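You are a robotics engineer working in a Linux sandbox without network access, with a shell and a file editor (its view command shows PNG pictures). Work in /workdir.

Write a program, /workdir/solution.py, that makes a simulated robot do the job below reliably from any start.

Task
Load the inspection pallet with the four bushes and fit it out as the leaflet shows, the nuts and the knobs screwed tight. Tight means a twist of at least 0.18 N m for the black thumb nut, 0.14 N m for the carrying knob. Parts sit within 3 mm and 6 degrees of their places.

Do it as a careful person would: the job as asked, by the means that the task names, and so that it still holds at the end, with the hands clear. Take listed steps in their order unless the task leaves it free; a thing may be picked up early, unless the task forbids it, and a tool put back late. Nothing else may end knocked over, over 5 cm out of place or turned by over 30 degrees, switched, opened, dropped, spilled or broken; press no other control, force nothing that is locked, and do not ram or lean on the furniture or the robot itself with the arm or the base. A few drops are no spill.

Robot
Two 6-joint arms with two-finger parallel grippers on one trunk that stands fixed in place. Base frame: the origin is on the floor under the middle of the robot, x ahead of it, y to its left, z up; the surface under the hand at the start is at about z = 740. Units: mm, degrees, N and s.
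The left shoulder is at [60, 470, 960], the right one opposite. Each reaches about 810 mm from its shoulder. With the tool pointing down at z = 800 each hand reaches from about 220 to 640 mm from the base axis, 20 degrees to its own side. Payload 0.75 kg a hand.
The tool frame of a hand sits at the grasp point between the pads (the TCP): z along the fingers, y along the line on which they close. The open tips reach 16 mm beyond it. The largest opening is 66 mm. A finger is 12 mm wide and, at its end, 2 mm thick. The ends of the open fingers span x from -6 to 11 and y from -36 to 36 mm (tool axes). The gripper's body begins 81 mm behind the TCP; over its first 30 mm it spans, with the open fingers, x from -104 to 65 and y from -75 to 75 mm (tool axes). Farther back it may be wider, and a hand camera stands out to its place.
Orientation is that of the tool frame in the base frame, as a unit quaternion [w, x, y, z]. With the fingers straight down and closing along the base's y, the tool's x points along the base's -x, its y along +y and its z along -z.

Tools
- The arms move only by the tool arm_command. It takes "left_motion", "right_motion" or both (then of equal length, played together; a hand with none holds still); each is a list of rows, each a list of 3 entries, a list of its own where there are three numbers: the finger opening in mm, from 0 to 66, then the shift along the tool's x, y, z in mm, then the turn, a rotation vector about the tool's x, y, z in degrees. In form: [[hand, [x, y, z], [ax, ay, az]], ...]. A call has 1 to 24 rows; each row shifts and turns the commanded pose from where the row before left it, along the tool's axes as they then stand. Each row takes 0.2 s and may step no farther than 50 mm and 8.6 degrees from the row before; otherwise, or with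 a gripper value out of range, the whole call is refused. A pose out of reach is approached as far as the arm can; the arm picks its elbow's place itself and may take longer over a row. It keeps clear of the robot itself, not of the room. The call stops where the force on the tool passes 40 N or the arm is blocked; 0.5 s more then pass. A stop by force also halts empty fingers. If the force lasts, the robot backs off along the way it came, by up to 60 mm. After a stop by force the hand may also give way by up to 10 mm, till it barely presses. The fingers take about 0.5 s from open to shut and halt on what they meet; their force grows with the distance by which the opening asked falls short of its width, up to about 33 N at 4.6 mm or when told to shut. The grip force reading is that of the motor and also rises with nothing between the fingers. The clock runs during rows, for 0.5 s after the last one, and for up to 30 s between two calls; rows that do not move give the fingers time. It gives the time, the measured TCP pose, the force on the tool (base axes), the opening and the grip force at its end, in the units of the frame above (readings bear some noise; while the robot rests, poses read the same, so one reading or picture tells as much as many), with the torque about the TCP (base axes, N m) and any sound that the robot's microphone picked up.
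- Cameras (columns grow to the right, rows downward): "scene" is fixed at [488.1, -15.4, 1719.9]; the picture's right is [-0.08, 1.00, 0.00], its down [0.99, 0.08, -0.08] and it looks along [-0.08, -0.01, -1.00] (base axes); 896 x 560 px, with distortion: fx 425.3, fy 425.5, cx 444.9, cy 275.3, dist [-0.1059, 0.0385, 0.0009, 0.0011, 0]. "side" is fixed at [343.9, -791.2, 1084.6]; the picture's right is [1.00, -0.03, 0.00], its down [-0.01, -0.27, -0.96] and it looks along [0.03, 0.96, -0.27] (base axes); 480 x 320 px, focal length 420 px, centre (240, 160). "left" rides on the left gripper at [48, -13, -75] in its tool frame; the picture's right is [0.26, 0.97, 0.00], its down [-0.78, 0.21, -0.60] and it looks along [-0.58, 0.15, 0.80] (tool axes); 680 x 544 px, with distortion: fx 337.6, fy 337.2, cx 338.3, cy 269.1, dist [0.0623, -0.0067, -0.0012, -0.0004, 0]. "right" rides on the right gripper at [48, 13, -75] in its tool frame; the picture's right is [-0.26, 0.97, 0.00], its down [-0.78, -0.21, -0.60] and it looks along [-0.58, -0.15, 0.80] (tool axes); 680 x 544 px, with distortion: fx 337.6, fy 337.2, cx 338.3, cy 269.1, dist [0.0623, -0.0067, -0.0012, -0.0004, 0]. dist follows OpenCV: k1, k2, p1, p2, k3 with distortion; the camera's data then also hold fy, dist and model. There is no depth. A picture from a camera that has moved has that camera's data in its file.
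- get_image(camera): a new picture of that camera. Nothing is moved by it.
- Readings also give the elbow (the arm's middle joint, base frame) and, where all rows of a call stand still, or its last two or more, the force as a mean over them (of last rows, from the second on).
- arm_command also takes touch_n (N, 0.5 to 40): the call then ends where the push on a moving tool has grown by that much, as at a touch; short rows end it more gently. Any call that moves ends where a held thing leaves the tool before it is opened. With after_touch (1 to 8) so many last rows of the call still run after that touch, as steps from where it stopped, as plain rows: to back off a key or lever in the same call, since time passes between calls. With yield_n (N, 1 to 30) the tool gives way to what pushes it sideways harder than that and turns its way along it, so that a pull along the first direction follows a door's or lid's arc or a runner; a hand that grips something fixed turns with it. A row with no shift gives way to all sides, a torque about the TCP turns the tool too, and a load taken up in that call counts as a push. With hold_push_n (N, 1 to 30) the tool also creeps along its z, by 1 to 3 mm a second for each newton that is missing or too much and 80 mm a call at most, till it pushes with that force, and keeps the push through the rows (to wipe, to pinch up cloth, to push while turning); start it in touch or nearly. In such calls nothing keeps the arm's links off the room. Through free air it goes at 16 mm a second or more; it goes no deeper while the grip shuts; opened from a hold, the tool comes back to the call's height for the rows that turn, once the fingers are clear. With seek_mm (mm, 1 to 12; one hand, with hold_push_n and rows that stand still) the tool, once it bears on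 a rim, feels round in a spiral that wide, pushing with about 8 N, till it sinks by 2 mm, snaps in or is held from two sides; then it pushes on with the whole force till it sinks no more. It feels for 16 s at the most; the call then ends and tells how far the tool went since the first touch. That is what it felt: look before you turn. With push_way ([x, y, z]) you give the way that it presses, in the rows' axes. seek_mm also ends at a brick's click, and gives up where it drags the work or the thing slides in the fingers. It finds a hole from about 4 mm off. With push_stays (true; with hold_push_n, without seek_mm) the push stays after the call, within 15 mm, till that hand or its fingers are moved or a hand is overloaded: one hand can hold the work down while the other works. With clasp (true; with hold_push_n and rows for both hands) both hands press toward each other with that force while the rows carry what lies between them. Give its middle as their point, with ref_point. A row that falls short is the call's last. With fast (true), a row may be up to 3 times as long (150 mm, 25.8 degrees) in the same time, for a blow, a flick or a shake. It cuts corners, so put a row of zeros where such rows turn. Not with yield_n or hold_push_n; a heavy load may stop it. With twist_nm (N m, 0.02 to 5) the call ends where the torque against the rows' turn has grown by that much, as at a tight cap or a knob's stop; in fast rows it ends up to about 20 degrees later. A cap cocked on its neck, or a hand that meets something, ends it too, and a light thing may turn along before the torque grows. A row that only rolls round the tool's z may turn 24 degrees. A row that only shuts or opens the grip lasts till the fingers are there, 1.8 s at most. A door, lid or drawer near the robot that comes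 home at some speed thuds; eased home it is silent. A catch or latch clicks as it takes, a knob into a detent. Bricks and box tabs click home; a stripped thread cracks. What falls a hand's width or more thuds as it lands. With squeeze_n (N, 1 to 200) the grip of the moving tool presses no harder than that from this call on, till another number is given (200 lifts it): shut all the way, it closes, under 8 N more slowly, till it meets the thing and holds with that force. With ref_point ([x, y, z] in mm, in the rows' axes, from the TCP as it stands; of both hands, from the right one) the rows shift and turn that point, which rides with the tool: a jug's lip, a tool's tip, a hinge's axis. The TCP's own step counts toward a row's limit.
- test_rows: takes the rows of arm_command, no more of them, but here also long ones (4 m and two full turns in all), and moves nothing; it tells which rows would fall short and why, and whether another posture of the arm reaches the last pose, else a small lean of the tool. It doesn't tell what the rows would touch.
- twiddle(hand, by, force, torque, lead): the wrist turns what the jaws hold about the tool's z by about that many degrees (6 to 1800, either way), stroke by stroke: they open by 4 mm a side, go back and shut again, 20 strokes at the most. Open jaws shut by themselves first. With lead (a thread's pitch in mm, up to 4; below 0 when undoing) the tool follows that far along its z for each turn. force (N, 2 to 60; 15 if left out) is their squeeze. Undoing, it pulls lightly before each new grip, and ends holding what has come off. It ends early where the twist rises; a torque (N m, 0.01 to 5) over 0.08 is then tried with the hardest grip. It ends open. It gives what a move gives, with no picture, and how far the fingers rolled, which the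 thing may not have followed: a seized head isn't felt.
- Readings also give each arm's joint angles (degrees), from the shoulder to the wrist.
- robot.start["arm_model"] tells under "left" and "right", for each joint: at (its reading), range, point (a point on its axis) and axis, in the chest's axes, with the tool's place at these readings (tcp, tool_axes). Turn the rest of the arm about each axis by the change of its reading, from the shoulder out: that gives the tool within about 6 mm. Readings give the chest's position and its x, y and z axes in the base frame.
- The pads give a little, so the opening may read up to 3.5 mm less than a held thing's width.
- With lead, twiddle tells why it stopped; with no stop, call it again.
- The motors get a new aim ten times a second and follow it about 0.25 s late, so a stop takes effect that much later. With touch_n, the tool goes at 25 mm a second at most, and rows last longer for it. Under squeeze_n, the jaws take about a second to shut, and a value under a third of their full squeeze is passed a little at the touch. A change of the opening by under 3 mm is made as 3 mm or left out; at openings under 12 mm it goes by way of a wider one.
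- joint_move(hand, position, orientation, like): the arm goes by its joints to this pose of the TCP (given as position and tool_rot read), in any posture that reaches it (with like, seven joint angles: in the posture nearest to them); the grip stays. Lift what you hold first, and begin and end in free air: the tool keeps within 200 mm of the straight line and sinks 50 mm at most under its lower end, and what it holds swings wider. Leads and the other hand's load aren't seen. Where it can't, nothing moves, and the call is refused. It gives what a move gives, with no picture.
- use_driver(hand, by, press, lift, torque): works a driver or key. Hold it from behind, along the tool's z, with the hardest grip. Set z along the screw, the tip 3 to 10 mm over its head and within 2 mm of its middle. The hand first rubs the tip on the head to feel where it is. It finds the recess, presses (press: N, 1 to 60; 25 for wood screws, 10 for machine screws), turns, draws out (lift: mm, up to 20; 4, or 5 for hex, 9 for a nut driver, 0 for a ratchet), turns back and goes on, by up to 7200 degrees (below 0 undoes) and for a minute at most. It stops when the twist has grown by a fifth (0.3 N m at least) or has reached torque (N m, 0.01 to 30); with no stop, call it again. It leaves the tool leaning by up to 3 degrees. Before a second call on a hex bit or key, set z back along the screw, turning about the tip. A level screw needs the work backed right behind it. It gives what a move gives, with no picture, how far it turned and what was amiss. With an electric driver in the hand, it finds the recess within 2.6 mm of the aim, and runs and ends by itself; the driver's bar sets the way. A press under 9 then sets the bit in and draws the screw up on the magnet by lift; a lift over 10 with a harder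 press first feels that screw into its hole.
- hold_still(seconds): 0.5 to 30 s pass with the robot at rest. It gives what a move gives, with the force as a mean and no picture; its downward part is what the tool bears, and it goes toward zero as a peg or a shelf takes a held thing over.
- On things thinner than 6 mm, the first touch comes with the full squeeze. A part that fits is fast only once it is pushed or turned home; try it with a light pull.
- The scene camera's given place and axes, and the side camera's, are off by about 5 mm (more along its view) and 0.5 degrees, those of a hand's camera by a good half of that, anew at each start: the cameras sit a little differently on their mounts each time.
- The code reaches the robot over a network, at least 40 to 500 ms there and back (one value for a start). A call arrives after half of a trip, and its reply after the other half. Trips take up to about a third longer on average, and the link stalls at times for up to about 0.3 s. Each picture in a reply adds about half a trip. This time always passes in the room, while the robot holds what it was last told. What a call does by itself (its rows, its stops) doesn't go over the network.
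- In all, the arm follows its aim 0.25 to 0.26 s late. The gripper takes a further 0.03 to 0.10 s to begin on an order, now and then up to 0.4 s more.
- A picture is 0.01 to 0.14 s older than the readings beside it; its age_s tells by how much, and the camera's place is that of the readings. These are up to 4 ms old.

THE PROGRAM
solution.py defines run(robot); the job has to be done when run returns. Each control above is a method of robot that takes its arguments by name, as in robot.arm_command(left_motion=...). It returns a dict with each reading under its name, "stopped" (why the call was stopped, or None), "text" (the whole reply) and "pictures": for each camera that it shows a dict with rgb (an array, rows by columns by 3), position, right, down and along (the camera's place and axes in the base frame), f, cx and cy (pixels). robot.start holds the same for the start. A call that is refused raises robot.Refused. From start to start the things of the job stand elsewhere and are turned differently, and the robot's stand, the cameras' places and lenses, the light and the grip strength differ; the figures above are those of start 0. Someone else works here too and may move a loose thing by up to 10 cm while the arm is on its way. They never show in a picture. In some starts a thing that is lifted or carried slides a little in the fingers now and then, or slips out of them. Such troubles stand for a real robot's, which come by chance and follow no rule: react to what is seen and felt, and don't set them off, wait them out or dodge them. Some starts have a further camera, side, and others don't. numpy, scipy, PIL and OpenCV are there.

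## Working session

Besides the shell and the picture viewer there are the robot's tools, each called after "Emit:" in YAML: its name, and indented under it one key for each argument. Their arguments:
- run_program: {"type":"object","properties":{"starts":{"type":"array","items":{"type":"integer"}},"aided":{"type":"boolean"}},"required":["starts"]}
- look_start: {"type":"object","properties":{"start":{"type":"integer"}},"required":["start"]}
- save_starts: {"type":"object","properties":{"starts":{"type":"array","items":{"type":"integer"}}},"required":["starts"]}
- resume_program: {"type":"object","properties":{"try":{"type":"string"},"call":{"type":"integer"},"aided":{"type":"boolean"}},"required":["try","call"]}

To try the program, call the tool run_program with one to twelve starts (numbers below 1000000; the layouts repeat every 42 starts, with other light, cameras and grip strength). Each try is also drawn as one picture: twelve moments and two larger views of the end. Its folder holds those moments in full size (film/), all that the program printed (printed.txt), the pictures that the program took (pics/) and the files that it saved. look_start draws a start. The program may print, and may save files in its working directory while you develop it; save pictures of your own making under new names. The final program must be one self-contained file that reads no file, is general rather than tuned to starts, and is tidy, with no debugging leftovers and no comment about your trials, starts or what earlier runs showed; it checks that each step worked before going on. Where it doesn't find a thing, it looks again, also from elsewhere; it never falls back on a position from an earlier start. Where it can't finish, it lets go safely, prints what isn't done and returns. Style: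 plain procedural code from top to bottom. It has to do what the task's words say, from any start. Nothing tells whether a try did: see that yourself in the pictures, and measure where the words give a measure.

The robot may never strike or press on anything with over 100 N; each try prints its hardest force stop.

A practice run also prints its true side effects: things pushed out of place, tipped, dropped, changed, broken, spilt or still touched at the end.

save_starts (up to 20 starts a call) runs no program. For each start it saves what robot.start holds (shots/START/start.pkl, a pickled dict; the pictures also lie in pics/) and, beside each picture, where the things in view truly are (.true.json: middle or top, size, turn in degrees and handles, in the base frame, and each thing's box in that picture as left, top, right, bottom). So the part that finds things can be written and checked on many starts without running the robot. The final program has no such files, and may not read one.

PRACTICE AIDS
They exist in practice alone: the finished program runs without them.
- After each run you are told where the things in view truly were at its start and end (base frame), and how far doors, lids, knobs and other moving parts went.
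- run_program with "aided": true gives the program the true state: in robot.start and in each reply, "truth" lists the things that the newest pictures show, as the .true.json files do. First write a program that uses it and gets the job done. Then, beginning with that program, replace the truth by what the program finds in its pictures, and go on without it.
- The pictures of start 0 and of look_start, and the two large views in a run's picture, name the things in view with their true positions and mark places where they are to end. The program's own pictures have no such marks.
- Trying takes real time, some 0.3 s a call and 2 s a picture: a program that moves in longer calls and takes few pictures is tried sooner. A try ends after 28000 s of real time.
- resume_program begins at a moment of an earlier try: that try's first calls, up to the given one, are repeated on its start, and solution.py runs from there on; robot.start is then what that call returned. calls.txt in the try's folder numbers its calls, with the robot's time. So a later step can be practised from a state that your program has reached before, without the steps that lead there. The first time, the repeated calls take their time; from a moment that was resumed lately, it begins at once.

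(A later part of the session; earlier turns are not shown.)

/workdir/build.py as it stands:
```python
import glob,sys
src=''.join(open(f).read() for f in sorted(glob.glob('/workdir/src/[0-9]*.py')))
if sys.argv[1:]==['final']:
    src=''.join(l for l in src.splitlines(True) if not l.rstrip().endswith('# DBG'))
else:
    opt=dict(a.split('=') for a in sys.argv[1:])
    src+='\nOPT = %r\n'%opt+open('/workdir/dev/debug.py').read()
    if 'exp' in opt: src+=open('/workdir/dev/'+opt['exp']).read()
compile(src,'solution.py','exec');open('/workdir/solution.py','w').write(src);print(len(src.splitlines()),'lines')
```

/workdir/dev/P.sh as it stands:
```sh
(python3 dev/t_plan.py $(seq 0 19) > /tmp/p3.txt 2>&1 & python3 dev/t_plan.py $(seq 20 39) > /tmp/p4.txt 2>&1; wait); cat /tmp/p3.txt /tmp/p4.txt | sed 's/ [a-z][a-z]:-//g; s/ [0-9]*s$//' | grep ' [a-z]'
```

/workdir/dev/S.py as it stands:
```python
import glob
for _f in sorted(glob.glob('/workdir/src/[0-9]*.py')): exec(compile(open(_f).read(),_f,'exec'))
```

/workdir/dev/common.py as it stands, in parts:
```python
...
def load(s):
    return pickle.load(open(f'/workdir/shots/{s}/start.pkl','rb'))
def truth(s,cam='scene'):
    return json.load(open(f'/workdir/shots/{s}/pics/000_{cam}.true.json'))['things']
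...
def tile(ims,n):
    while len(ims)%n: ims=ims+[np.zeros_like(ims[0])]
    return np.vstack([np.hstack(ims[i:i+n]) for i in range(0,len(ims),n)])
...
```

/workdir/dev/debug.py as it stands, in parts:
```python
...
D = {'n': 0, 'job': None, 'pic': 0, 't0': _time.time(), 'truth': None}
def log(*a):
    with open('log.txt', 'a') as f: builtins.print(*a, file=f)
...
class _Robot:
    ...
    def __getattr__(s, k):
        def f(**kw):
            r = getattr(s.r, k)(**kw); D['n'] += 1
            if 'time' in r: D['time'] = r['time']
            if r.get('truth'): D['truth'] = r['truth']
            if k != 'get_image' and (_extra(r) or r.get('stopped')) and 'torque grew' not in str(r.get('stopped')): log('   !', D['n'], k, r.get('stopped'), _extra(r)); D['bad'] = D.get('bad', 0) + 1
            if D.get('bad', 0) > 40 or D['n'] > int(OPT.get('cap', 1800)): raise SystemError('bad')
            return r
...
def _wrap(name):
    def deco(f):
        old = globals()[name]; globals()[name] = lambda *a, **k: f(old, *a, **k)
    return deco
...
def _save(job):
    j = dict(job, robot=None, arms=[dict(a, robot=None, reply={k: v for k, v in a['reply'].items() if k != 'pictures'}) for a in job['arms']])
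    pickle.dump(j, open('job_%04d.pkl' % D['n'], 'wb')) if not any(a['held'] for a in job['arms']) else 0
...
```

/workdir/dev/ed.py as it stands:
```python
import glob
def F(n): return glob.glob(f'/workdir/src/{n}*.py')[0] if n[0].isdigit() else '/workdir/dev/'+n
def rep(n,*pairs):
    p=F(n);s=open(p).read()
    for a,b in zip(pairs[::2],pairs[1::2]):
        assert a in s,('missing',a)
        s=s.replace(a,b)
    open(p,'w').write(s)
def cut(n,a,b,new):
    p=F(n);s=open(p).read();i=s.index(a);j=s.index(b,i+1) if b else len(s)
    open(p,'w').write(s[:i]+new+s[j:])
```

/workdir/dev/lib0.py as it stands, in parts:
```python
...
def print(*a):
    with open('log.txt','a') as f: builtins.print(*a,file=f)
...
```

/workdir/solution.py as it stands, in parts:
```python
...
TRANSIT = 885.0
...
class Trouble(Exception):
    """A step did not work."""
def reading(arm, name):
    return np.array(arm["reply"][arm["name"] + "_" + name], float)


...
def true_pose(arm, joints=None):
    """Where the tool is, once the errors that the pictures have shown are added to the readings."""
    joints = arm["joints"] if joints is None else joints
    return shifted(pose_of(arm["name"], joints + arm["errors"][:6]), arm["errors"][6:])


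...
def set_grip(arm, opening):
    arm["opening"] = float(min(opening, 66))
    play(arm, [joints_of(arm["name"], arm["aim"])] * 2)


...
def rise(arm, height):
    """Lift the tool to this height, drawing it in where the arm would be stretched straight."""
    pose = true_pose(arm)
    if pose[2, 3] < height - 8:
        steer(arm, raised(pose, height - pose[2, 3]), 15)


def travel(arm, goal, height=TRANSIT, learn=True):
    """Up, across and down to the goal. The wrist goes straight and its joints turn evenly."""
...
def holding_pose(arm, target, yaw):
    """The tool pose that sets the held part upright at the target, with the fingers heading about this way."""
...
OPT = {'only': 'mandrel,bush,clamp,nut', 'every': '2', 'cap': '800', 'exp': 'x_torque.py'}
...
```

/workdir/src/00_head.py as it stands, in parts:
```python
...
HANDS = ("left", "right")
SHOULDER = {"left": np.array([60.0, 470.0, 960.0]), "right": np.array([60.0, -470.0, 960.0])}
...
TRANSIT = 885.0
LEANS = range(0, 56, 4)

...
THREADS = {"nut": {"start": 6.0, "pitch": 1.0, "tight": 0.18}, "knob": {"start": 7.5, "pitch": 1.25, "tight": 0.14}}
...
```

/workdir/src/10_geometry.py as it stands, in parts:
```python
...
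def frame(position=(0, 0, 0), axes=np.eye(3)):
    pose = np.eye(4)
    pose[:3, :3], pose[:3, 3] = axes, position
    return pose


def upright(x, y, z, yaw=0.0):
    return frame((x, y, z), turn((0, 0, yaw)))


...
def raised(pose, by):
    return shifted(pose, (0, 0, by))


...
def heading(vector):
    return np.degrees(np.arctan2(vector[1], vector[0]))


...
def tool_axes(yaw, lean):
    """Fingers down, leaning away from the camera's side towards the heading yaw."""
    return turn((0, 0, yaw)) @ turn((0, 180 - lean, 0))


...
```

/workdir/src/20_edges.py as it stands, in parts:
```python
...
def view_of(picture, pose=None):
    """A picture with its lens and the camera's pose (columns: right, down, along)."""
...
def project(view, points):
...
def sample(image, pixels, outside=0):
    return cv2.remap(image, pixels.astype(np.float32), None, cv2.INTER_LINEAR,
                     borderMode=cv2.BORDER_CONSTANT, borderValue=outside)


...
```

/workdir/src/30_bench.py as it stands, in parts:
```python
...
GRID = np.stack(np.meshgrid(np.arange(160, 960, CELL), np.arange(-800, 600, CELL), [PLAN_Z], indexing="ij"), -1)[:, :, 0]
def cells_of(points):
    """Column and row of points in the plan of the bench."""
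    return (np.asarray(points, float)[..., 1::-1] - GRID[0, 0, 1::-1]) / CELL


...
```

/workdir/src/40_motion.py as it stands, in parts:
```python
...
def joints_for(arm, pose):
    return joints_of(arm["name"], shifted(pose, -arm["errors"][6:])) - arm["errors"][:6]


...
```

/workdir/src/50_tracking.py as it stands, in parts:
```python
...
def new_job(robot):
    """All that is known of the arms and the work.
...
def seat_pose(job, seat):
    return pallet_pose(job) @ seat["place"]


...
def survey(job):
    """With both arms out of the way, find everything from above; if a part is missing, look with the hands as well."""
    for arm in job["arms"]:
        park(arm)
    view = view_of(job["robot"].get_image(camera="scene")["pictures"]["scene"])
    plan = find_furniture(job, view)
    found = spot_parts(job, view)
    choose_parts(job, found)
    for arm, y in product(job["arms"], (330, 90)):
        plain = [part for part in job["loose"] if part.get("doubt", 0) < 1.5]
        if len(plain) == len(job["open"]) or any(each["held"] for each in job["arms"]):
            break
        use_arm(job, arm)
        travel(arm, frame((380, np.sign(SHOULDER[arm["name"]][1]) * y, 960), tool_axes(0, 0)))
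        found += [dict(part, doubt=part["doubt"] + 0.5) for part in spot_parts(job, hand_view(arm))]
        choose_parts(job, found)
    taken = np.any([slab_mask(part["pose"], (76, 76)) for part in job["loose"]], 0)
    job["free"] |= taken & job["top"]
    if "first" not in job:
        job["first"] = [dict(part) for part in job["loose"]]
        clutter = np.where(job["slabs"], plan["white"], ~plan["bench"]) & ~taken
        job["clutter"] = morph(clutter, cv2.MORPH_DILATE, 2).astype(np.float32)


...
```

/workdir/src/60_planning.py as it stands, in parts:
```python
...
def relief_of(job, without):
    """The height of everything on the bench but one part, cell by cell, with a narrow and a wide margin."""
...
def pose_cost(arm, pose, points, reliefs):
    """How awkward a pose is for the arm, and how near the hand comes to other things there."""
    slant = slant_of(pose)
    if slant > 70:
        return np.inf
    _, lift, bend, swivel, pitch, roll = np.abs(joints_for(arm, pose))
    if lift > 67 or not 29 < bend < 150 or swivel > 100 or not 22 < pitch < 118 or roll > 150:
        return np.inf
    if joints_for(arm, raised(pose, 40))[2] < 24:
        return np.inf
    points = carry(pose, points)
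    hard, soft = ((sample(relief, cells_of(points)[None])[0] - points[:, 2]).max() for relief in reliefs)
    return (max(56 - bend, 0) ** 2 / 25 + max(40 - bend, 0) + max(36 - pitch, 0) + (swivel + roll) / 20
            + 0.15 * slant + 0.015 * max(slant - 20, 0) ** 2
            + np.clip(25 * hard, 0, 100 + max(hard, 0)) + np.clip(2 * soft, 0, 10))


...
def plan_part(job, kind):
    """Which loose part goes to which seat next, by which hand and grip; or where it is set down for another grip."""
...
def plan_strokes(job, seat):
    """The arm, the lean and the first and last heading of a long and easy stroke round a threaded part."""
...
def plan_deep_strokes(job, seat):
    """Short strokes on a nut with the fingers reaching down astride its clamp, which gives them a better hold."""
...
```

View /workdir/v/m.png

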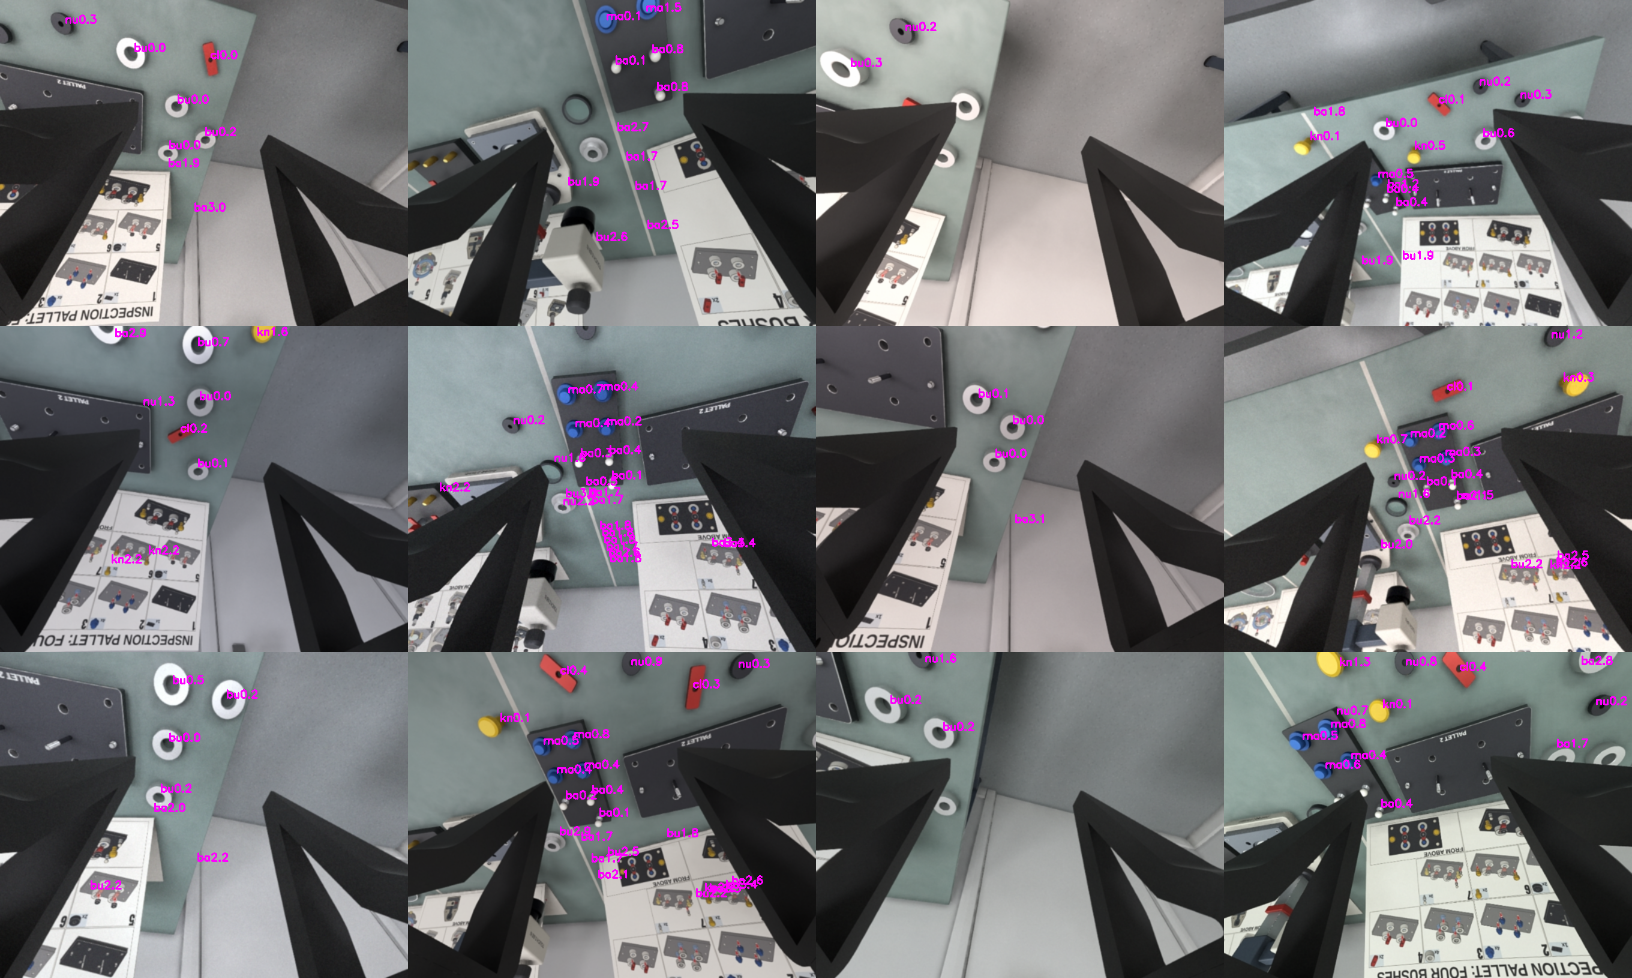

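```bash
cd /workdir; python3 - <<'E'
import sys; sys.path.insert(0,'dev')
from ed import *
rep('50','frame((380, np.sign(SHOULDER[arm["name"]][1]) * y, 960), tool_axes(0, 0))','frame((310, np.sign(SHOULDER[arm["name"]][1]) * y, 980), tool_axes(0, 0))')
E
cat > dev/t_plan.py <<'E'
import sys,time; sys.path.insert(0,'/workdir/dev')
exec(open('/workdir/dev/S.py').read())
from common import load,truth
KN={'blue mandrel':('mandrel',760),'turned bush':('bush',740),'datum ball':('ball',760),'bridge clamp':('clamp',740),'black thumb nut':('nut',740),'carrying knob':('knob',740)}
park=use_arm=travel=lambda *a:None
def mk(s):
    global hand_view
    class R:
        start=load(s)
        def get_image(self,camera): return self.start
    job=new_job(R())
    hand_view=lambda arm: view_of(R.start['pictures']['scene'])
    try: survey(job)
    except Trouble as e: print(s,e); return
    job['loose']=[p for p in job['loose'] if p['doubt']<1.5]
    job['boards']=[b for b in job['boards'] if b[0][0,3]>430 and abs(heading(b[0][:,0]))<35]
    T=truth(s); job['errors'][18:]=*T[0]['centre'][:2],T[0]['yaw']
    for cam in ('scene','left','right'):
      for t in truth(s,cam):
        if t['name'] in KN:
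            k,z=KN[t['name']]
            if not any(p['kind']==k and norm(p['pose'][:2,3]-t['centre'][:2])<20 for p in job['loose']): job['loose'].append({'kind':k,'pose':upright(*t['centre'][:2],z,t['yaw'])})
    return job
if __name__=='__main__':
  for s in map(int,sys.argv[1:]):
    job=mk(s); out=[]; t0=time.time()
    if job is None: continue
    while job['open']:
        kind=job['open'][0]['kind']
        try: p=plan_part(job,kind)
        except Trouble as e: p={'cost':0,'seat':job['open'][0],'part':None,'arm':{'name':'-'},'lean':0,'width':0}
        if p['cost']==np.inf: p=dict(p,cost=999,arm={'name':'-'},lean=0,width=0)
        job['loose']=[q for q in job['loose'] if q is not p['part']]
        w='%s%s%d/%d'%(kind[:2],p['arm']['name'][0].upper(),p['cost'],p['lean'])+('^' if p['width']==13 else '')
        seat=p.get('then',p['seat']); bad=p['cost']>50 or '^' in w
        if 'then' in p: w+='RELAY'
        job['fitted'].append(seat); job['open']=[q for q in job['open'] if q is not seat]
        if kind in THREADS:
            try: q=plan_strokes(job,seat); w+='(%s%d:%d)'%(q['arm']['name'][0],q['lean'],q['first']-q['last']); bad|=q['first']-q['last']<95
            except Trouble: w+='(NO)'; bad=True
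            if kind=='nut': q=plan_deep_strokes(job,seat); w+='[%s%d:%.0f]'%(q['arm']['name'][0],q['lean'],q['cost']); bad|=q['cost']>35 or q['lean']>8
        if bad: out.append(w)
    print(s,' '.join(out),'%.0fs'%(time.time()-t0),flush=True)
E
time bash dev/P.sh
```

```text
0 nuL18/16(l20:120)[l28:26] nuR22/12(r16:150)[r16:16] baR97/0RELAY
1 nuR15/12(r16:145)[r16:16] nuL17/16(l20:135)[l24:20] baR59/28RELAY
3 buL75/36RELAY
4 buL60/44 buL103/36RELAY nuR16/8(r16:145)[r16:16] nu-0/0(r28:80)[r36:49] knR86/32(r36:30) baR178/44^
6 buR58/44 clL86/24RELAY nuR17/4(r12:150)[r12:15] nuR28/24(r28:95)[r36:30] knL19/28(l32:80) baR80/40^
7 nuR15/12(r12:160)[r16:10]
8 buR60/44 nuR15/12(r12:140)[r16:16]
9 maR50/12RELAY nuR26/20(r24:100)[r36:24] nuL39/28(l16:150)[l20:13] baR70/12RELAY baR53/40
10 nuR13/8(r12:170)[r12:16] nuR27/24(r28:90)[r36:46] baR91/24RELAY
12 nuL20/12(l20:130)[l28:23] baR52/20RELAY
13 nuR21/16(r20:130)[r20:18]
14 nuR28/24(l16:150)[l20:18]
15 cl-999/0 nuR23/12(r12:170)[r12:11]
16 clL98/40RELAY nuR22/16(r20:120)[r20:17] knR21/24(r28:90) baR50/32^
17 nuL24/16(l20:130)[l28:16] baR52/20RELAY
18 buL64/44 nuR138/4(r0:300)[r4:14]
19 maR50/16RELAY nuL9/12(l16:150)[l16:9] nuL15/28(r28:100)[r36:27] baR61/4RELAY baR63/4RELAY
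20 nuR18/8(r12:170)[r12:11] nuR21/24(r28:100)[r32:20] baR72/20RELAY
21 clR50/40 nuR11/12(r20:150)[r20:11]
22 nuR20/8(r12:165)[r12:15] nuL36/32(r28:90)[r36:43] baR85/40^
24 nuR24/20(r24:120)[r32:19] baR55/20RELAY
25 nuL12/20(l16:150)[l16:10] baR56/24RELAY
26 buR267/36 buL349/20 clL70/20 nuL19/24(r20:150)[r20:11] baR175/32
27 nuL22/16(l20:115)[l24:20] nuR31/28(r32:80)[r36:42] baR76/8RELAY baR77/44^
28 buL70/44 clR61/40
30 buL58/24RELAY clL58/0RELAY nuR15/12(r16:150)[r16:16]
31 nuR17/20(r24:115)[r24:20] baR55/16RELAY
32 nuL25/20(r20:125)[r20:18] baR48/32^
33 nuR20/24(r16:140)[r16:17]
34 nuL7/12(l16:150)[l16:10] baR55/20RELAY
36 clR51/40
37 maR54/40 buL52/8RELAY buL81/20RELAY clR70/48 nuR16/16(r20:125)[r24:18] nuR30/28(r32:80)[l0:inf] knR157/40(l48:30) ba-999/0
38 nuR10/8(r16:150)[r24:12]
39 maR64/12RELAY nuR28/24(r28:90)[r32:22] nuR45/36(l20:105)[l32:30] baR71/36RELAY
real	6m15.605s
user	11m45.642s
sys	0m3.902s
```

```bash
cd /workdir; cat > /tmp/t2.py <<'E'
__name__='x'
exec(open('/workdir/dev/t_plan.py').read())
from common import tile
np.set_printoptions(suppress=True,precision=0,linewidth=200)
ims=[]
for s in (4,15,18,26,37,28):
    job=mk(s)
    v=view_of(load(s)['pictures']['scene']); im=sample(v['rgb'],project(v,GRID)).astype(np.uint8)
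    r=relief_of(job,None)[0]; im[r>745]=im[r>745]*.6+np.array([100,0,100])
    for p in job['loose']: cv2.putText(im,p['kind'][:2],tuple(cells_of(p['pose'][:3,3]).astype(int).tolist()),0,.4,(255,255,0),1)
    for h in HANDS: cv2.circle(im,tuple(cells_of(SHOULDER[h]).astype(int).tolist()),300,(0,255,255)); cv2.circle(im,tuple(cells_of(SHOULDER[h]).astype(int).tolist()),350,(0,155,255))
    ims.append(cv2.resize(im[:300,170:620],None,fx=1.3,fy=1.3))
    print(s,[(x['kind'][:2],min(norm((seat_pose(job,x)[:3,3]-SHOULDER[h])[:2]) for h in HANDS).round()) for x in job['open'][10:]])
cv2.imwrite('v/m.png',tile(ims,3)[...,::-1])
E
python3 /tmp/t2.py
```

```text
4 [('nu', np.float64(653.0)), ('nu', np.float64(596.0)), ('kn', np.float64(696.0)), ('kn', np.float64(561.0)), ('ba', np.float64(731.0)), ('ba', np.float64(663.0)), ('ba', np.float64(519.0))]
15 [('nu', np.float64(586.0)), ('nu', np.float64(537.0)), ('kn', np.float64(624.0)), ('kn', np.float64(509.0)), ('ba', np.float64(663.0)), ('ba', np.float64(587.0)), ('ba', np.float64(463.0))]
18 [('nu', np.float64(572.0)), ('nu', np.float64(516.0)), ('kn', np.float64(615.0)), ('kn', np.float64(481.0)), ('ba', np.float64(650.0)), ('ba', np.float64(582.0)), ('ba', np.float64(439.0))]
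26 [('nu', np.float64(599.0)), ('nu', np.float64(539.0)), ('kn', np.float64(590.0)), ('kn', np.float64(502.0)), ('ba', np.float64(627.0)), ('ba', np.float64(556.0)), ('ba', np.float64(462.0))]
37 [('nu', np.float64(668.0)), ('nu', np.float64(614.0)), ('kn', np.float64(709.0)), ('kn', np.float64(580.0)), ('ba', np.float64(746.0)), ('ba', np.float64(674.0)), ('ba', np.float64(537.0))]
28 [('nu', np.float64(550.0)), ('nu', np.float64(511.0)), ('kn', np.float64(582.0)), ('kn', np.float64(491.0)), ('ba', np.float64(625.0)), ('ba', np.float64(541.0)), ('ba', np.float64(441.0))]
```

View /workdir/v/m.png

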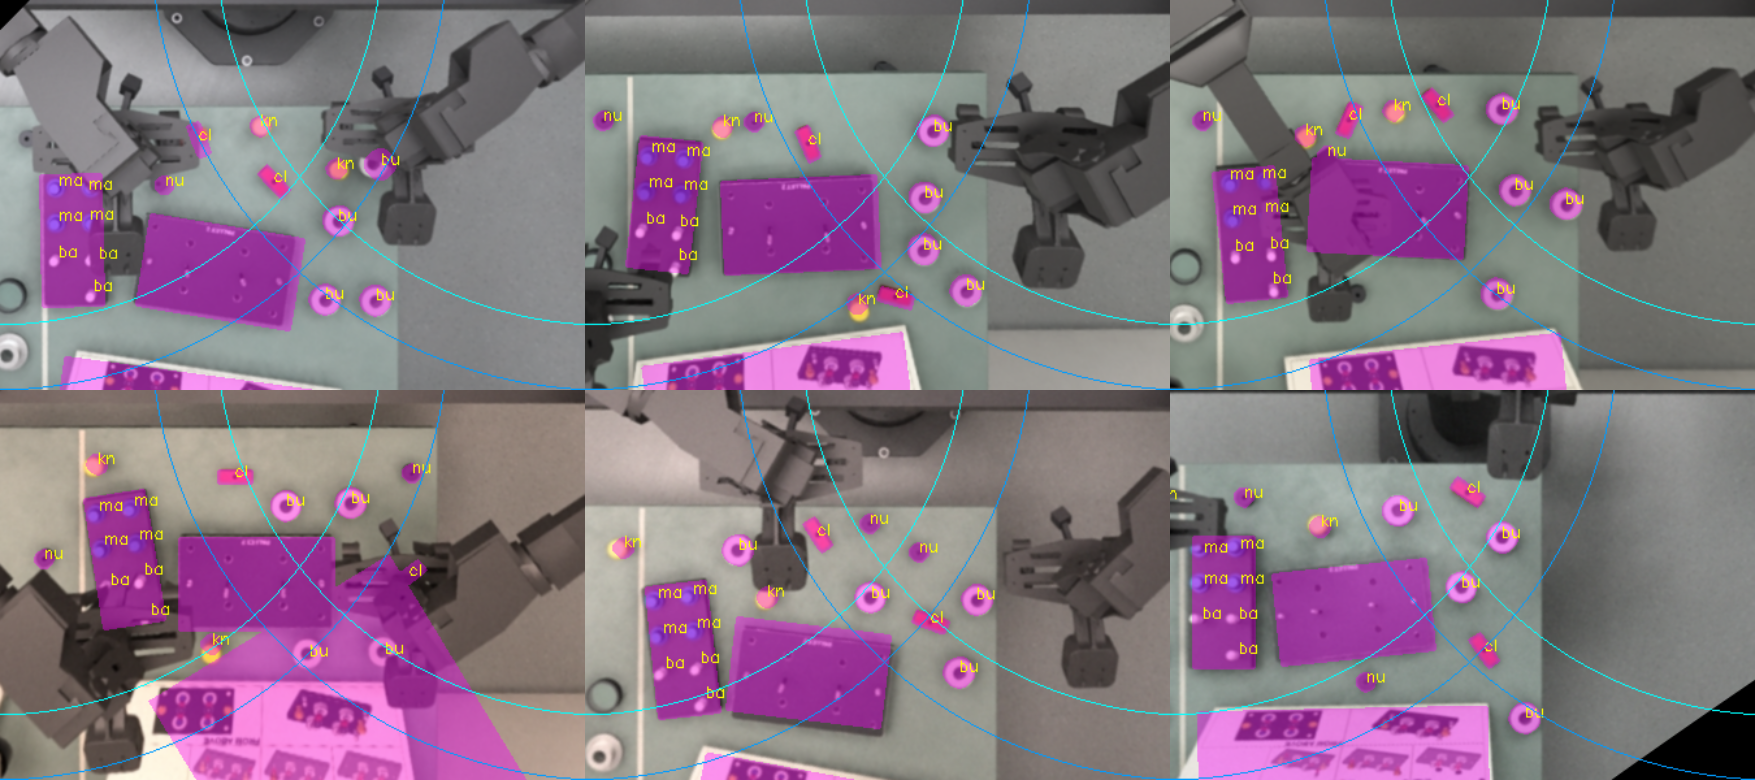

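```bash
cd /workdir; python3 - <<'E'
import sys; sys.path.insert(0,'dev')
from ed import *
rep('60','''    if lift > 67 or not 29 < bend < 150 or swivel > 100 or not 22 < pitch < 118 or roll > 150:
        return np.inf
    if joints_for(arm, raised(pose, 40))[2] < 24:
        return np.inf
''','''    if lift > 69.5 or not 24 < bend < 150 or swivel > 100 or not 18 < pitch < 118 or roll > 150:
        return np.inf
    stretch = max(56 - bend, 0) ** 2 / 25 + max(40 - bend, 0) + 8 * max(lift - 66, 0)
''','''    return (max(56 - bend, 0) ** 2 / 25 + max(40 - bend, 0) + max(36 - pitch, 0) + (swivel + roll) / 20
            + 0.15 * slant + 0.015 * max(slant - 20, 0) ** 2
''','''    return (stretch + max(36 - pitch, 0) + (swivel + roll) / 20 + 0.15 * slant + 0.015 * max(slant - 20, 0) ** 2
''')
rep('00','LEANS = range(0, 56, 4)','LEANS = range(0, 64, 4)')
E
(python3 dev/t_plan.py 4 15 & python3 dev/t_plan.py 37 27; wait); cat dev/e_nut3.py | head -30; python3 - <<'E'
import sys; sys.path.insert(0,'/workdir/dev')
from common import *
for s in (2,35,29,36,5,23,3,7): print(s,truth(s)[0]['centre'],truth(s)[0]['yaw'])
E
```

```text
4 buL62/28RELAY buL111/36RELAY nuR16/8(r16:145)[r16:16] nu-0/0(r28:80)[r36:49] knL63/48(l48:50) baR150/44^ 17s
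37 maR54/40 buL52/8RELAY buL81/20RELAY clR71/48 nuR16/16(r20:125)[r24:18] nuR30/28(r32:80)[l0:inf] knR112/0RELAY(l48:40) baR238/52^ 21s
15 clL176/52 nuR23/12(r12:170)[r12:11] 12s
27 nuL22/16(l20:115)[l24:20] nuR31/28(r32:80)[r36:42] baR76/8RELAY baR77/44^ 17s

def tr(*words):
    return [(t['centre'], t['yaw']) for t in D['truth'] or [] if any(w in t['name'] for w in words)][:1]
def experiment(robot):
    job = begin(robot); arm = job['arms'][1]; seat = job['open'][0]; D['n'] = 482
    arm['aim'] = pose_of('right', read_joints(arm) + [0.48, 0.05, -0.02, -0.19, -0.74, 0.27]); arm['opening'] = 38.
    def show(tag): log(tag, D['n'], (inv(pallet_pose(job)) @ true_pose(arm))[:3, 3].round(1), 'Tz %.2f' % reading(arm, 'wrist_torque')[2], 'g %.1f' % reading(arm, 'opening'), 'lead %.2f' % (aim_joints(arm) - read_joints(arm))[5], 'J6 %.1f' % read_joints(arm)[5], tr('nut'))
    def roll(a, still=2): play(arm, [aim_joints(arm) + (0, 0, 0, 0, 0, a)] * still)
    hand_view(arm); home = true_pose(arm)
    set_grip(arm, 0); show('S shut')
    roll(140); roll(150); show('S')
    c = true_pose(arm)[:3, 3] * (1, 1, 0) + (0, 0, 810.); h = heading(c - SHOULDER['right'])
    def regrip(x, z, lean=0, yaw=0):
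        set_grip(arm, 38)
        axes = tool_axes(h + yaw, lean); arm['point'] = np.array([x, 0, z])
        goal = frame(c - axes @ arm['point'], axes)
        b = true_pose(arm); w = twist_of(goal @ inv(b), c); n = int(norm(w[3:]) / 8) + 2
        follow(arm, [joints_for(arm, twist(w * k / n, c) @ b) for k in range(1, n + 1)])
        settle(arm, goal, 0.8, 0.8); set_grip(arm, 0)
    def swing(a, n):
        b = true_pose(arm); lead = aim_joints(arm) - read_joints(arm)
        play(arm, [joints_for(arm, twist(np.array([0, 0, 0, 0, 0, -a * k / n]), c) @ b) + lead for k in range(1, n + 1)]); show('S swing %s %s' % (a, n))
    KP = np.radians([43, 265, 227, 78, 37, 10.4])
    def stroke(tag, step, n, F=0, wob=0, lean=0, yaw=0, rock=0):
        regrip(0 if lean == 0 else 1.5, 10, lean, yaw); t = D['time']
        b = true_pose(arm); lead = aim_joints(arm) - read_joints(arm); J = joint_slopes(arm, read_joints(arm), c)
        lead -= F * np.degrees(J[2]) / 1000 / KP
        play(arm, [joints_for(arm, twist(np.r_[0, 0, 0, b[:3, 0] * rock * np.sin(k * np.pi / 2)], c) @ twist(np.array([0, 0, 0, 0, 0, -1.2 - step * k - wob * (k % 2)]), c) @ b) + lead for k in range(1, n + 1)])
        show('S %s %.0fs' % (tag, D['time'] - t))
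    for rep in range(2):
2 [452.0, -228.0, 777.0] -88.0
35 [459.0, -215.0, 777.0] -90.0
29 [484.0, -183.0, 777.0] -87.0
36 [478.0, -182.0, 777.0] -88.0
5 [452.0, -86.0, 777.0] -88.0
23 [474.0, -130.0, 777.0] -88.0
3 [509.0, -165.0, 777.0] -90.0
7 [506.0, -127.0, 777.0] -91.0
```

```bash
cd /workdir; cat > dev/e_drop.py <<'E'

DROPS = {(452, -228): 0, (459, -215): 1, (484, -183): 2, (478, -182): 3}
def _mode():
    if 'mode' not in D:
        D['mode'] = None
        for t in D['job']['robot'].start.get('truth') or []:
            if 'pallet' in t['name']:
                D['mode'] = next((m for k, m in DROPS.items() if norm(np.subtract(k, t['centre'][:2])) < 1.5), None); break
        log('S mode', D['mode'])
    return D['mode']
@_wrap('put')
def _(old, job, arm, seat, yaw):
    if _mode() is not None and D.get('dropped') != len(job['open']):
        D['dropped'] = len(job['open']); k = (len(job['open']) + _mode()) % 4
        a = true_pose(arm); b = holding_pose(arm, seat_pose(job, seat), yaw)
        if k == 1: rise(arm, a[2, 3] + 40)
        if k > 1: travel(arm, frame(np.r_[(a[:2, 3] + (0.25, 0.6)[k - 2] * (b - a)[:2, 3]), TRANSIT], a[:3, :3]))
        set_grip(arm, reading(arm, 'opening') + 8); rise(arm, 860); set_grip(arm, 0); log('S DROP', D['n'], seat['kind'], k, true_pose(arm)[:3, 3].round())
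        D['show'] = seat['kind']
        raise Trouble('dropped on purpose')
    return old(job, arm, seat, yaw)
@_wrap('survey')
def _(old, job):
    old(job); kind = job['open'][0]['kind'] if job['open'] else 'none'
    if D['n'] > 20: log('S sees', [(p['pose'][:3, 3].round().tolist(), round(float(p.get('doubt', 0)), 1)) for p in job['loose'] if p.get('strayed')], 'TRUE', [(t['centre'], t.get('tilt')) for t in D['truth'] or [] if kind in t['name']])
@_wrap('fit_next')
def _(old, job):
    key = len(job['open']); D['rounds'] = D.get('rounds', 0) + 1 if D.get('key') == key else 0; D['key'] = key
    if D['rounds'] > (5 if _mode() is not None else 8): log('S SKIP', D['n'], job['open'].pop(0)['kind']); raise Trouble('skipped')
    try: return old(job)
    except (Trouble, SystemError, job['robot'].Refused): raise
    except Exception: log('S Error', _tb.format_exc()[-600:]); raise Trouble('error')
@_wrap('screw_down')
def _(old, job, seat):
    _save(job); seat['tries'] = seat.get('tries', 0) + 1
    if _mode() is not None or seat['tries'] > 4: seat['tight'] = True; return
    try: return old(job, seat)
    except (Trouble, SystemError, job['robot'].Refused): raise
    except Exception: log('S Error', _tb.format_exc()[-600:]); seat['tight'] = True; raise Trouble('error')
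E
python3 - <<'E'
import sys; sys.path.insert(0,'/workdir/dev')
from ed import *
rep('debug.py',"int(OPT.get('cap', 1800)): raise","int(OPT.get('cap', 1800)) or _time.time() - D['t0'] > int(OPT.get('wall', 6000)): raise")
E
python3 build.py exp=e_drop.py cap=2000 wall=5700; python3 -m pyflakes solution.py 2>&1 | head; cp -r src src_025
```

```text
1698 lines
python3.13: No module named pyflakes
```

```bash
cd /workdir; cat > dev/lint.py <<'E'
import ast,builtins,glob,symtable,re
src=''.join(l for f in sorted(glob.glob('/workdir/src/[0-9]*.py')) for l in open(f) if not l.rstrip().endswith('# DBG'))
top=symtable.symtable(src,'s','exec'); G={s.get_name() for s in top.get_symbols() if s.is_assigned() or s.is_imported() or s.is_namespace()}
def walk(t):
    for s in t.get_symbols():
        if s.is_global() and s.is_referenced() and s.get_name() not in G and not hasattr(builtins,s.get_name()): print('undefined',t.get_name(),s.get_name())
        if t is not top and s.is_local() and not s.is_referenced() and not s.get_name().startswith(('_','.')) and not any(s.get_name() in c.get_frees() for c in t.get_children() if hasattr(c,'get_frees')): print('unused local',t.get_name(),s.get_name())
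    for c in t.get_children(): walk(c)
walk(top)
for g in G:
    if len(re.findall(r'\b'+g+r'\b',src))<2: print('unused',g)
print('long lines',[i+1 for i,l in enumerate(src.splitlines()) if len(l)>130], len(src.splitlines()))
E
python3 dev/lint.py
```

```text
unused local finger_points opening
unused local finger_points side
unused local finger_points inner
unused local finger_points outer
unused local part_points lowest
unused local foot_of view
unused local joint_slopes pivot
unused local joint_slopes back
unused local open_seats kind
unused local search_part spot
unused local find_furniture side
unused local find_furniture y
unused local relief_of without
unused local hand_points arm
unused local plan_move reliefs
unused local plan_move points
unused local plan_part seat
unused local plan_strokes reliefs
unused local plan_strokes points
unused local stroke begin
unused local stroke centre
unused local regrip height
unused CORNER
unused run
long lines [475] 1533
```

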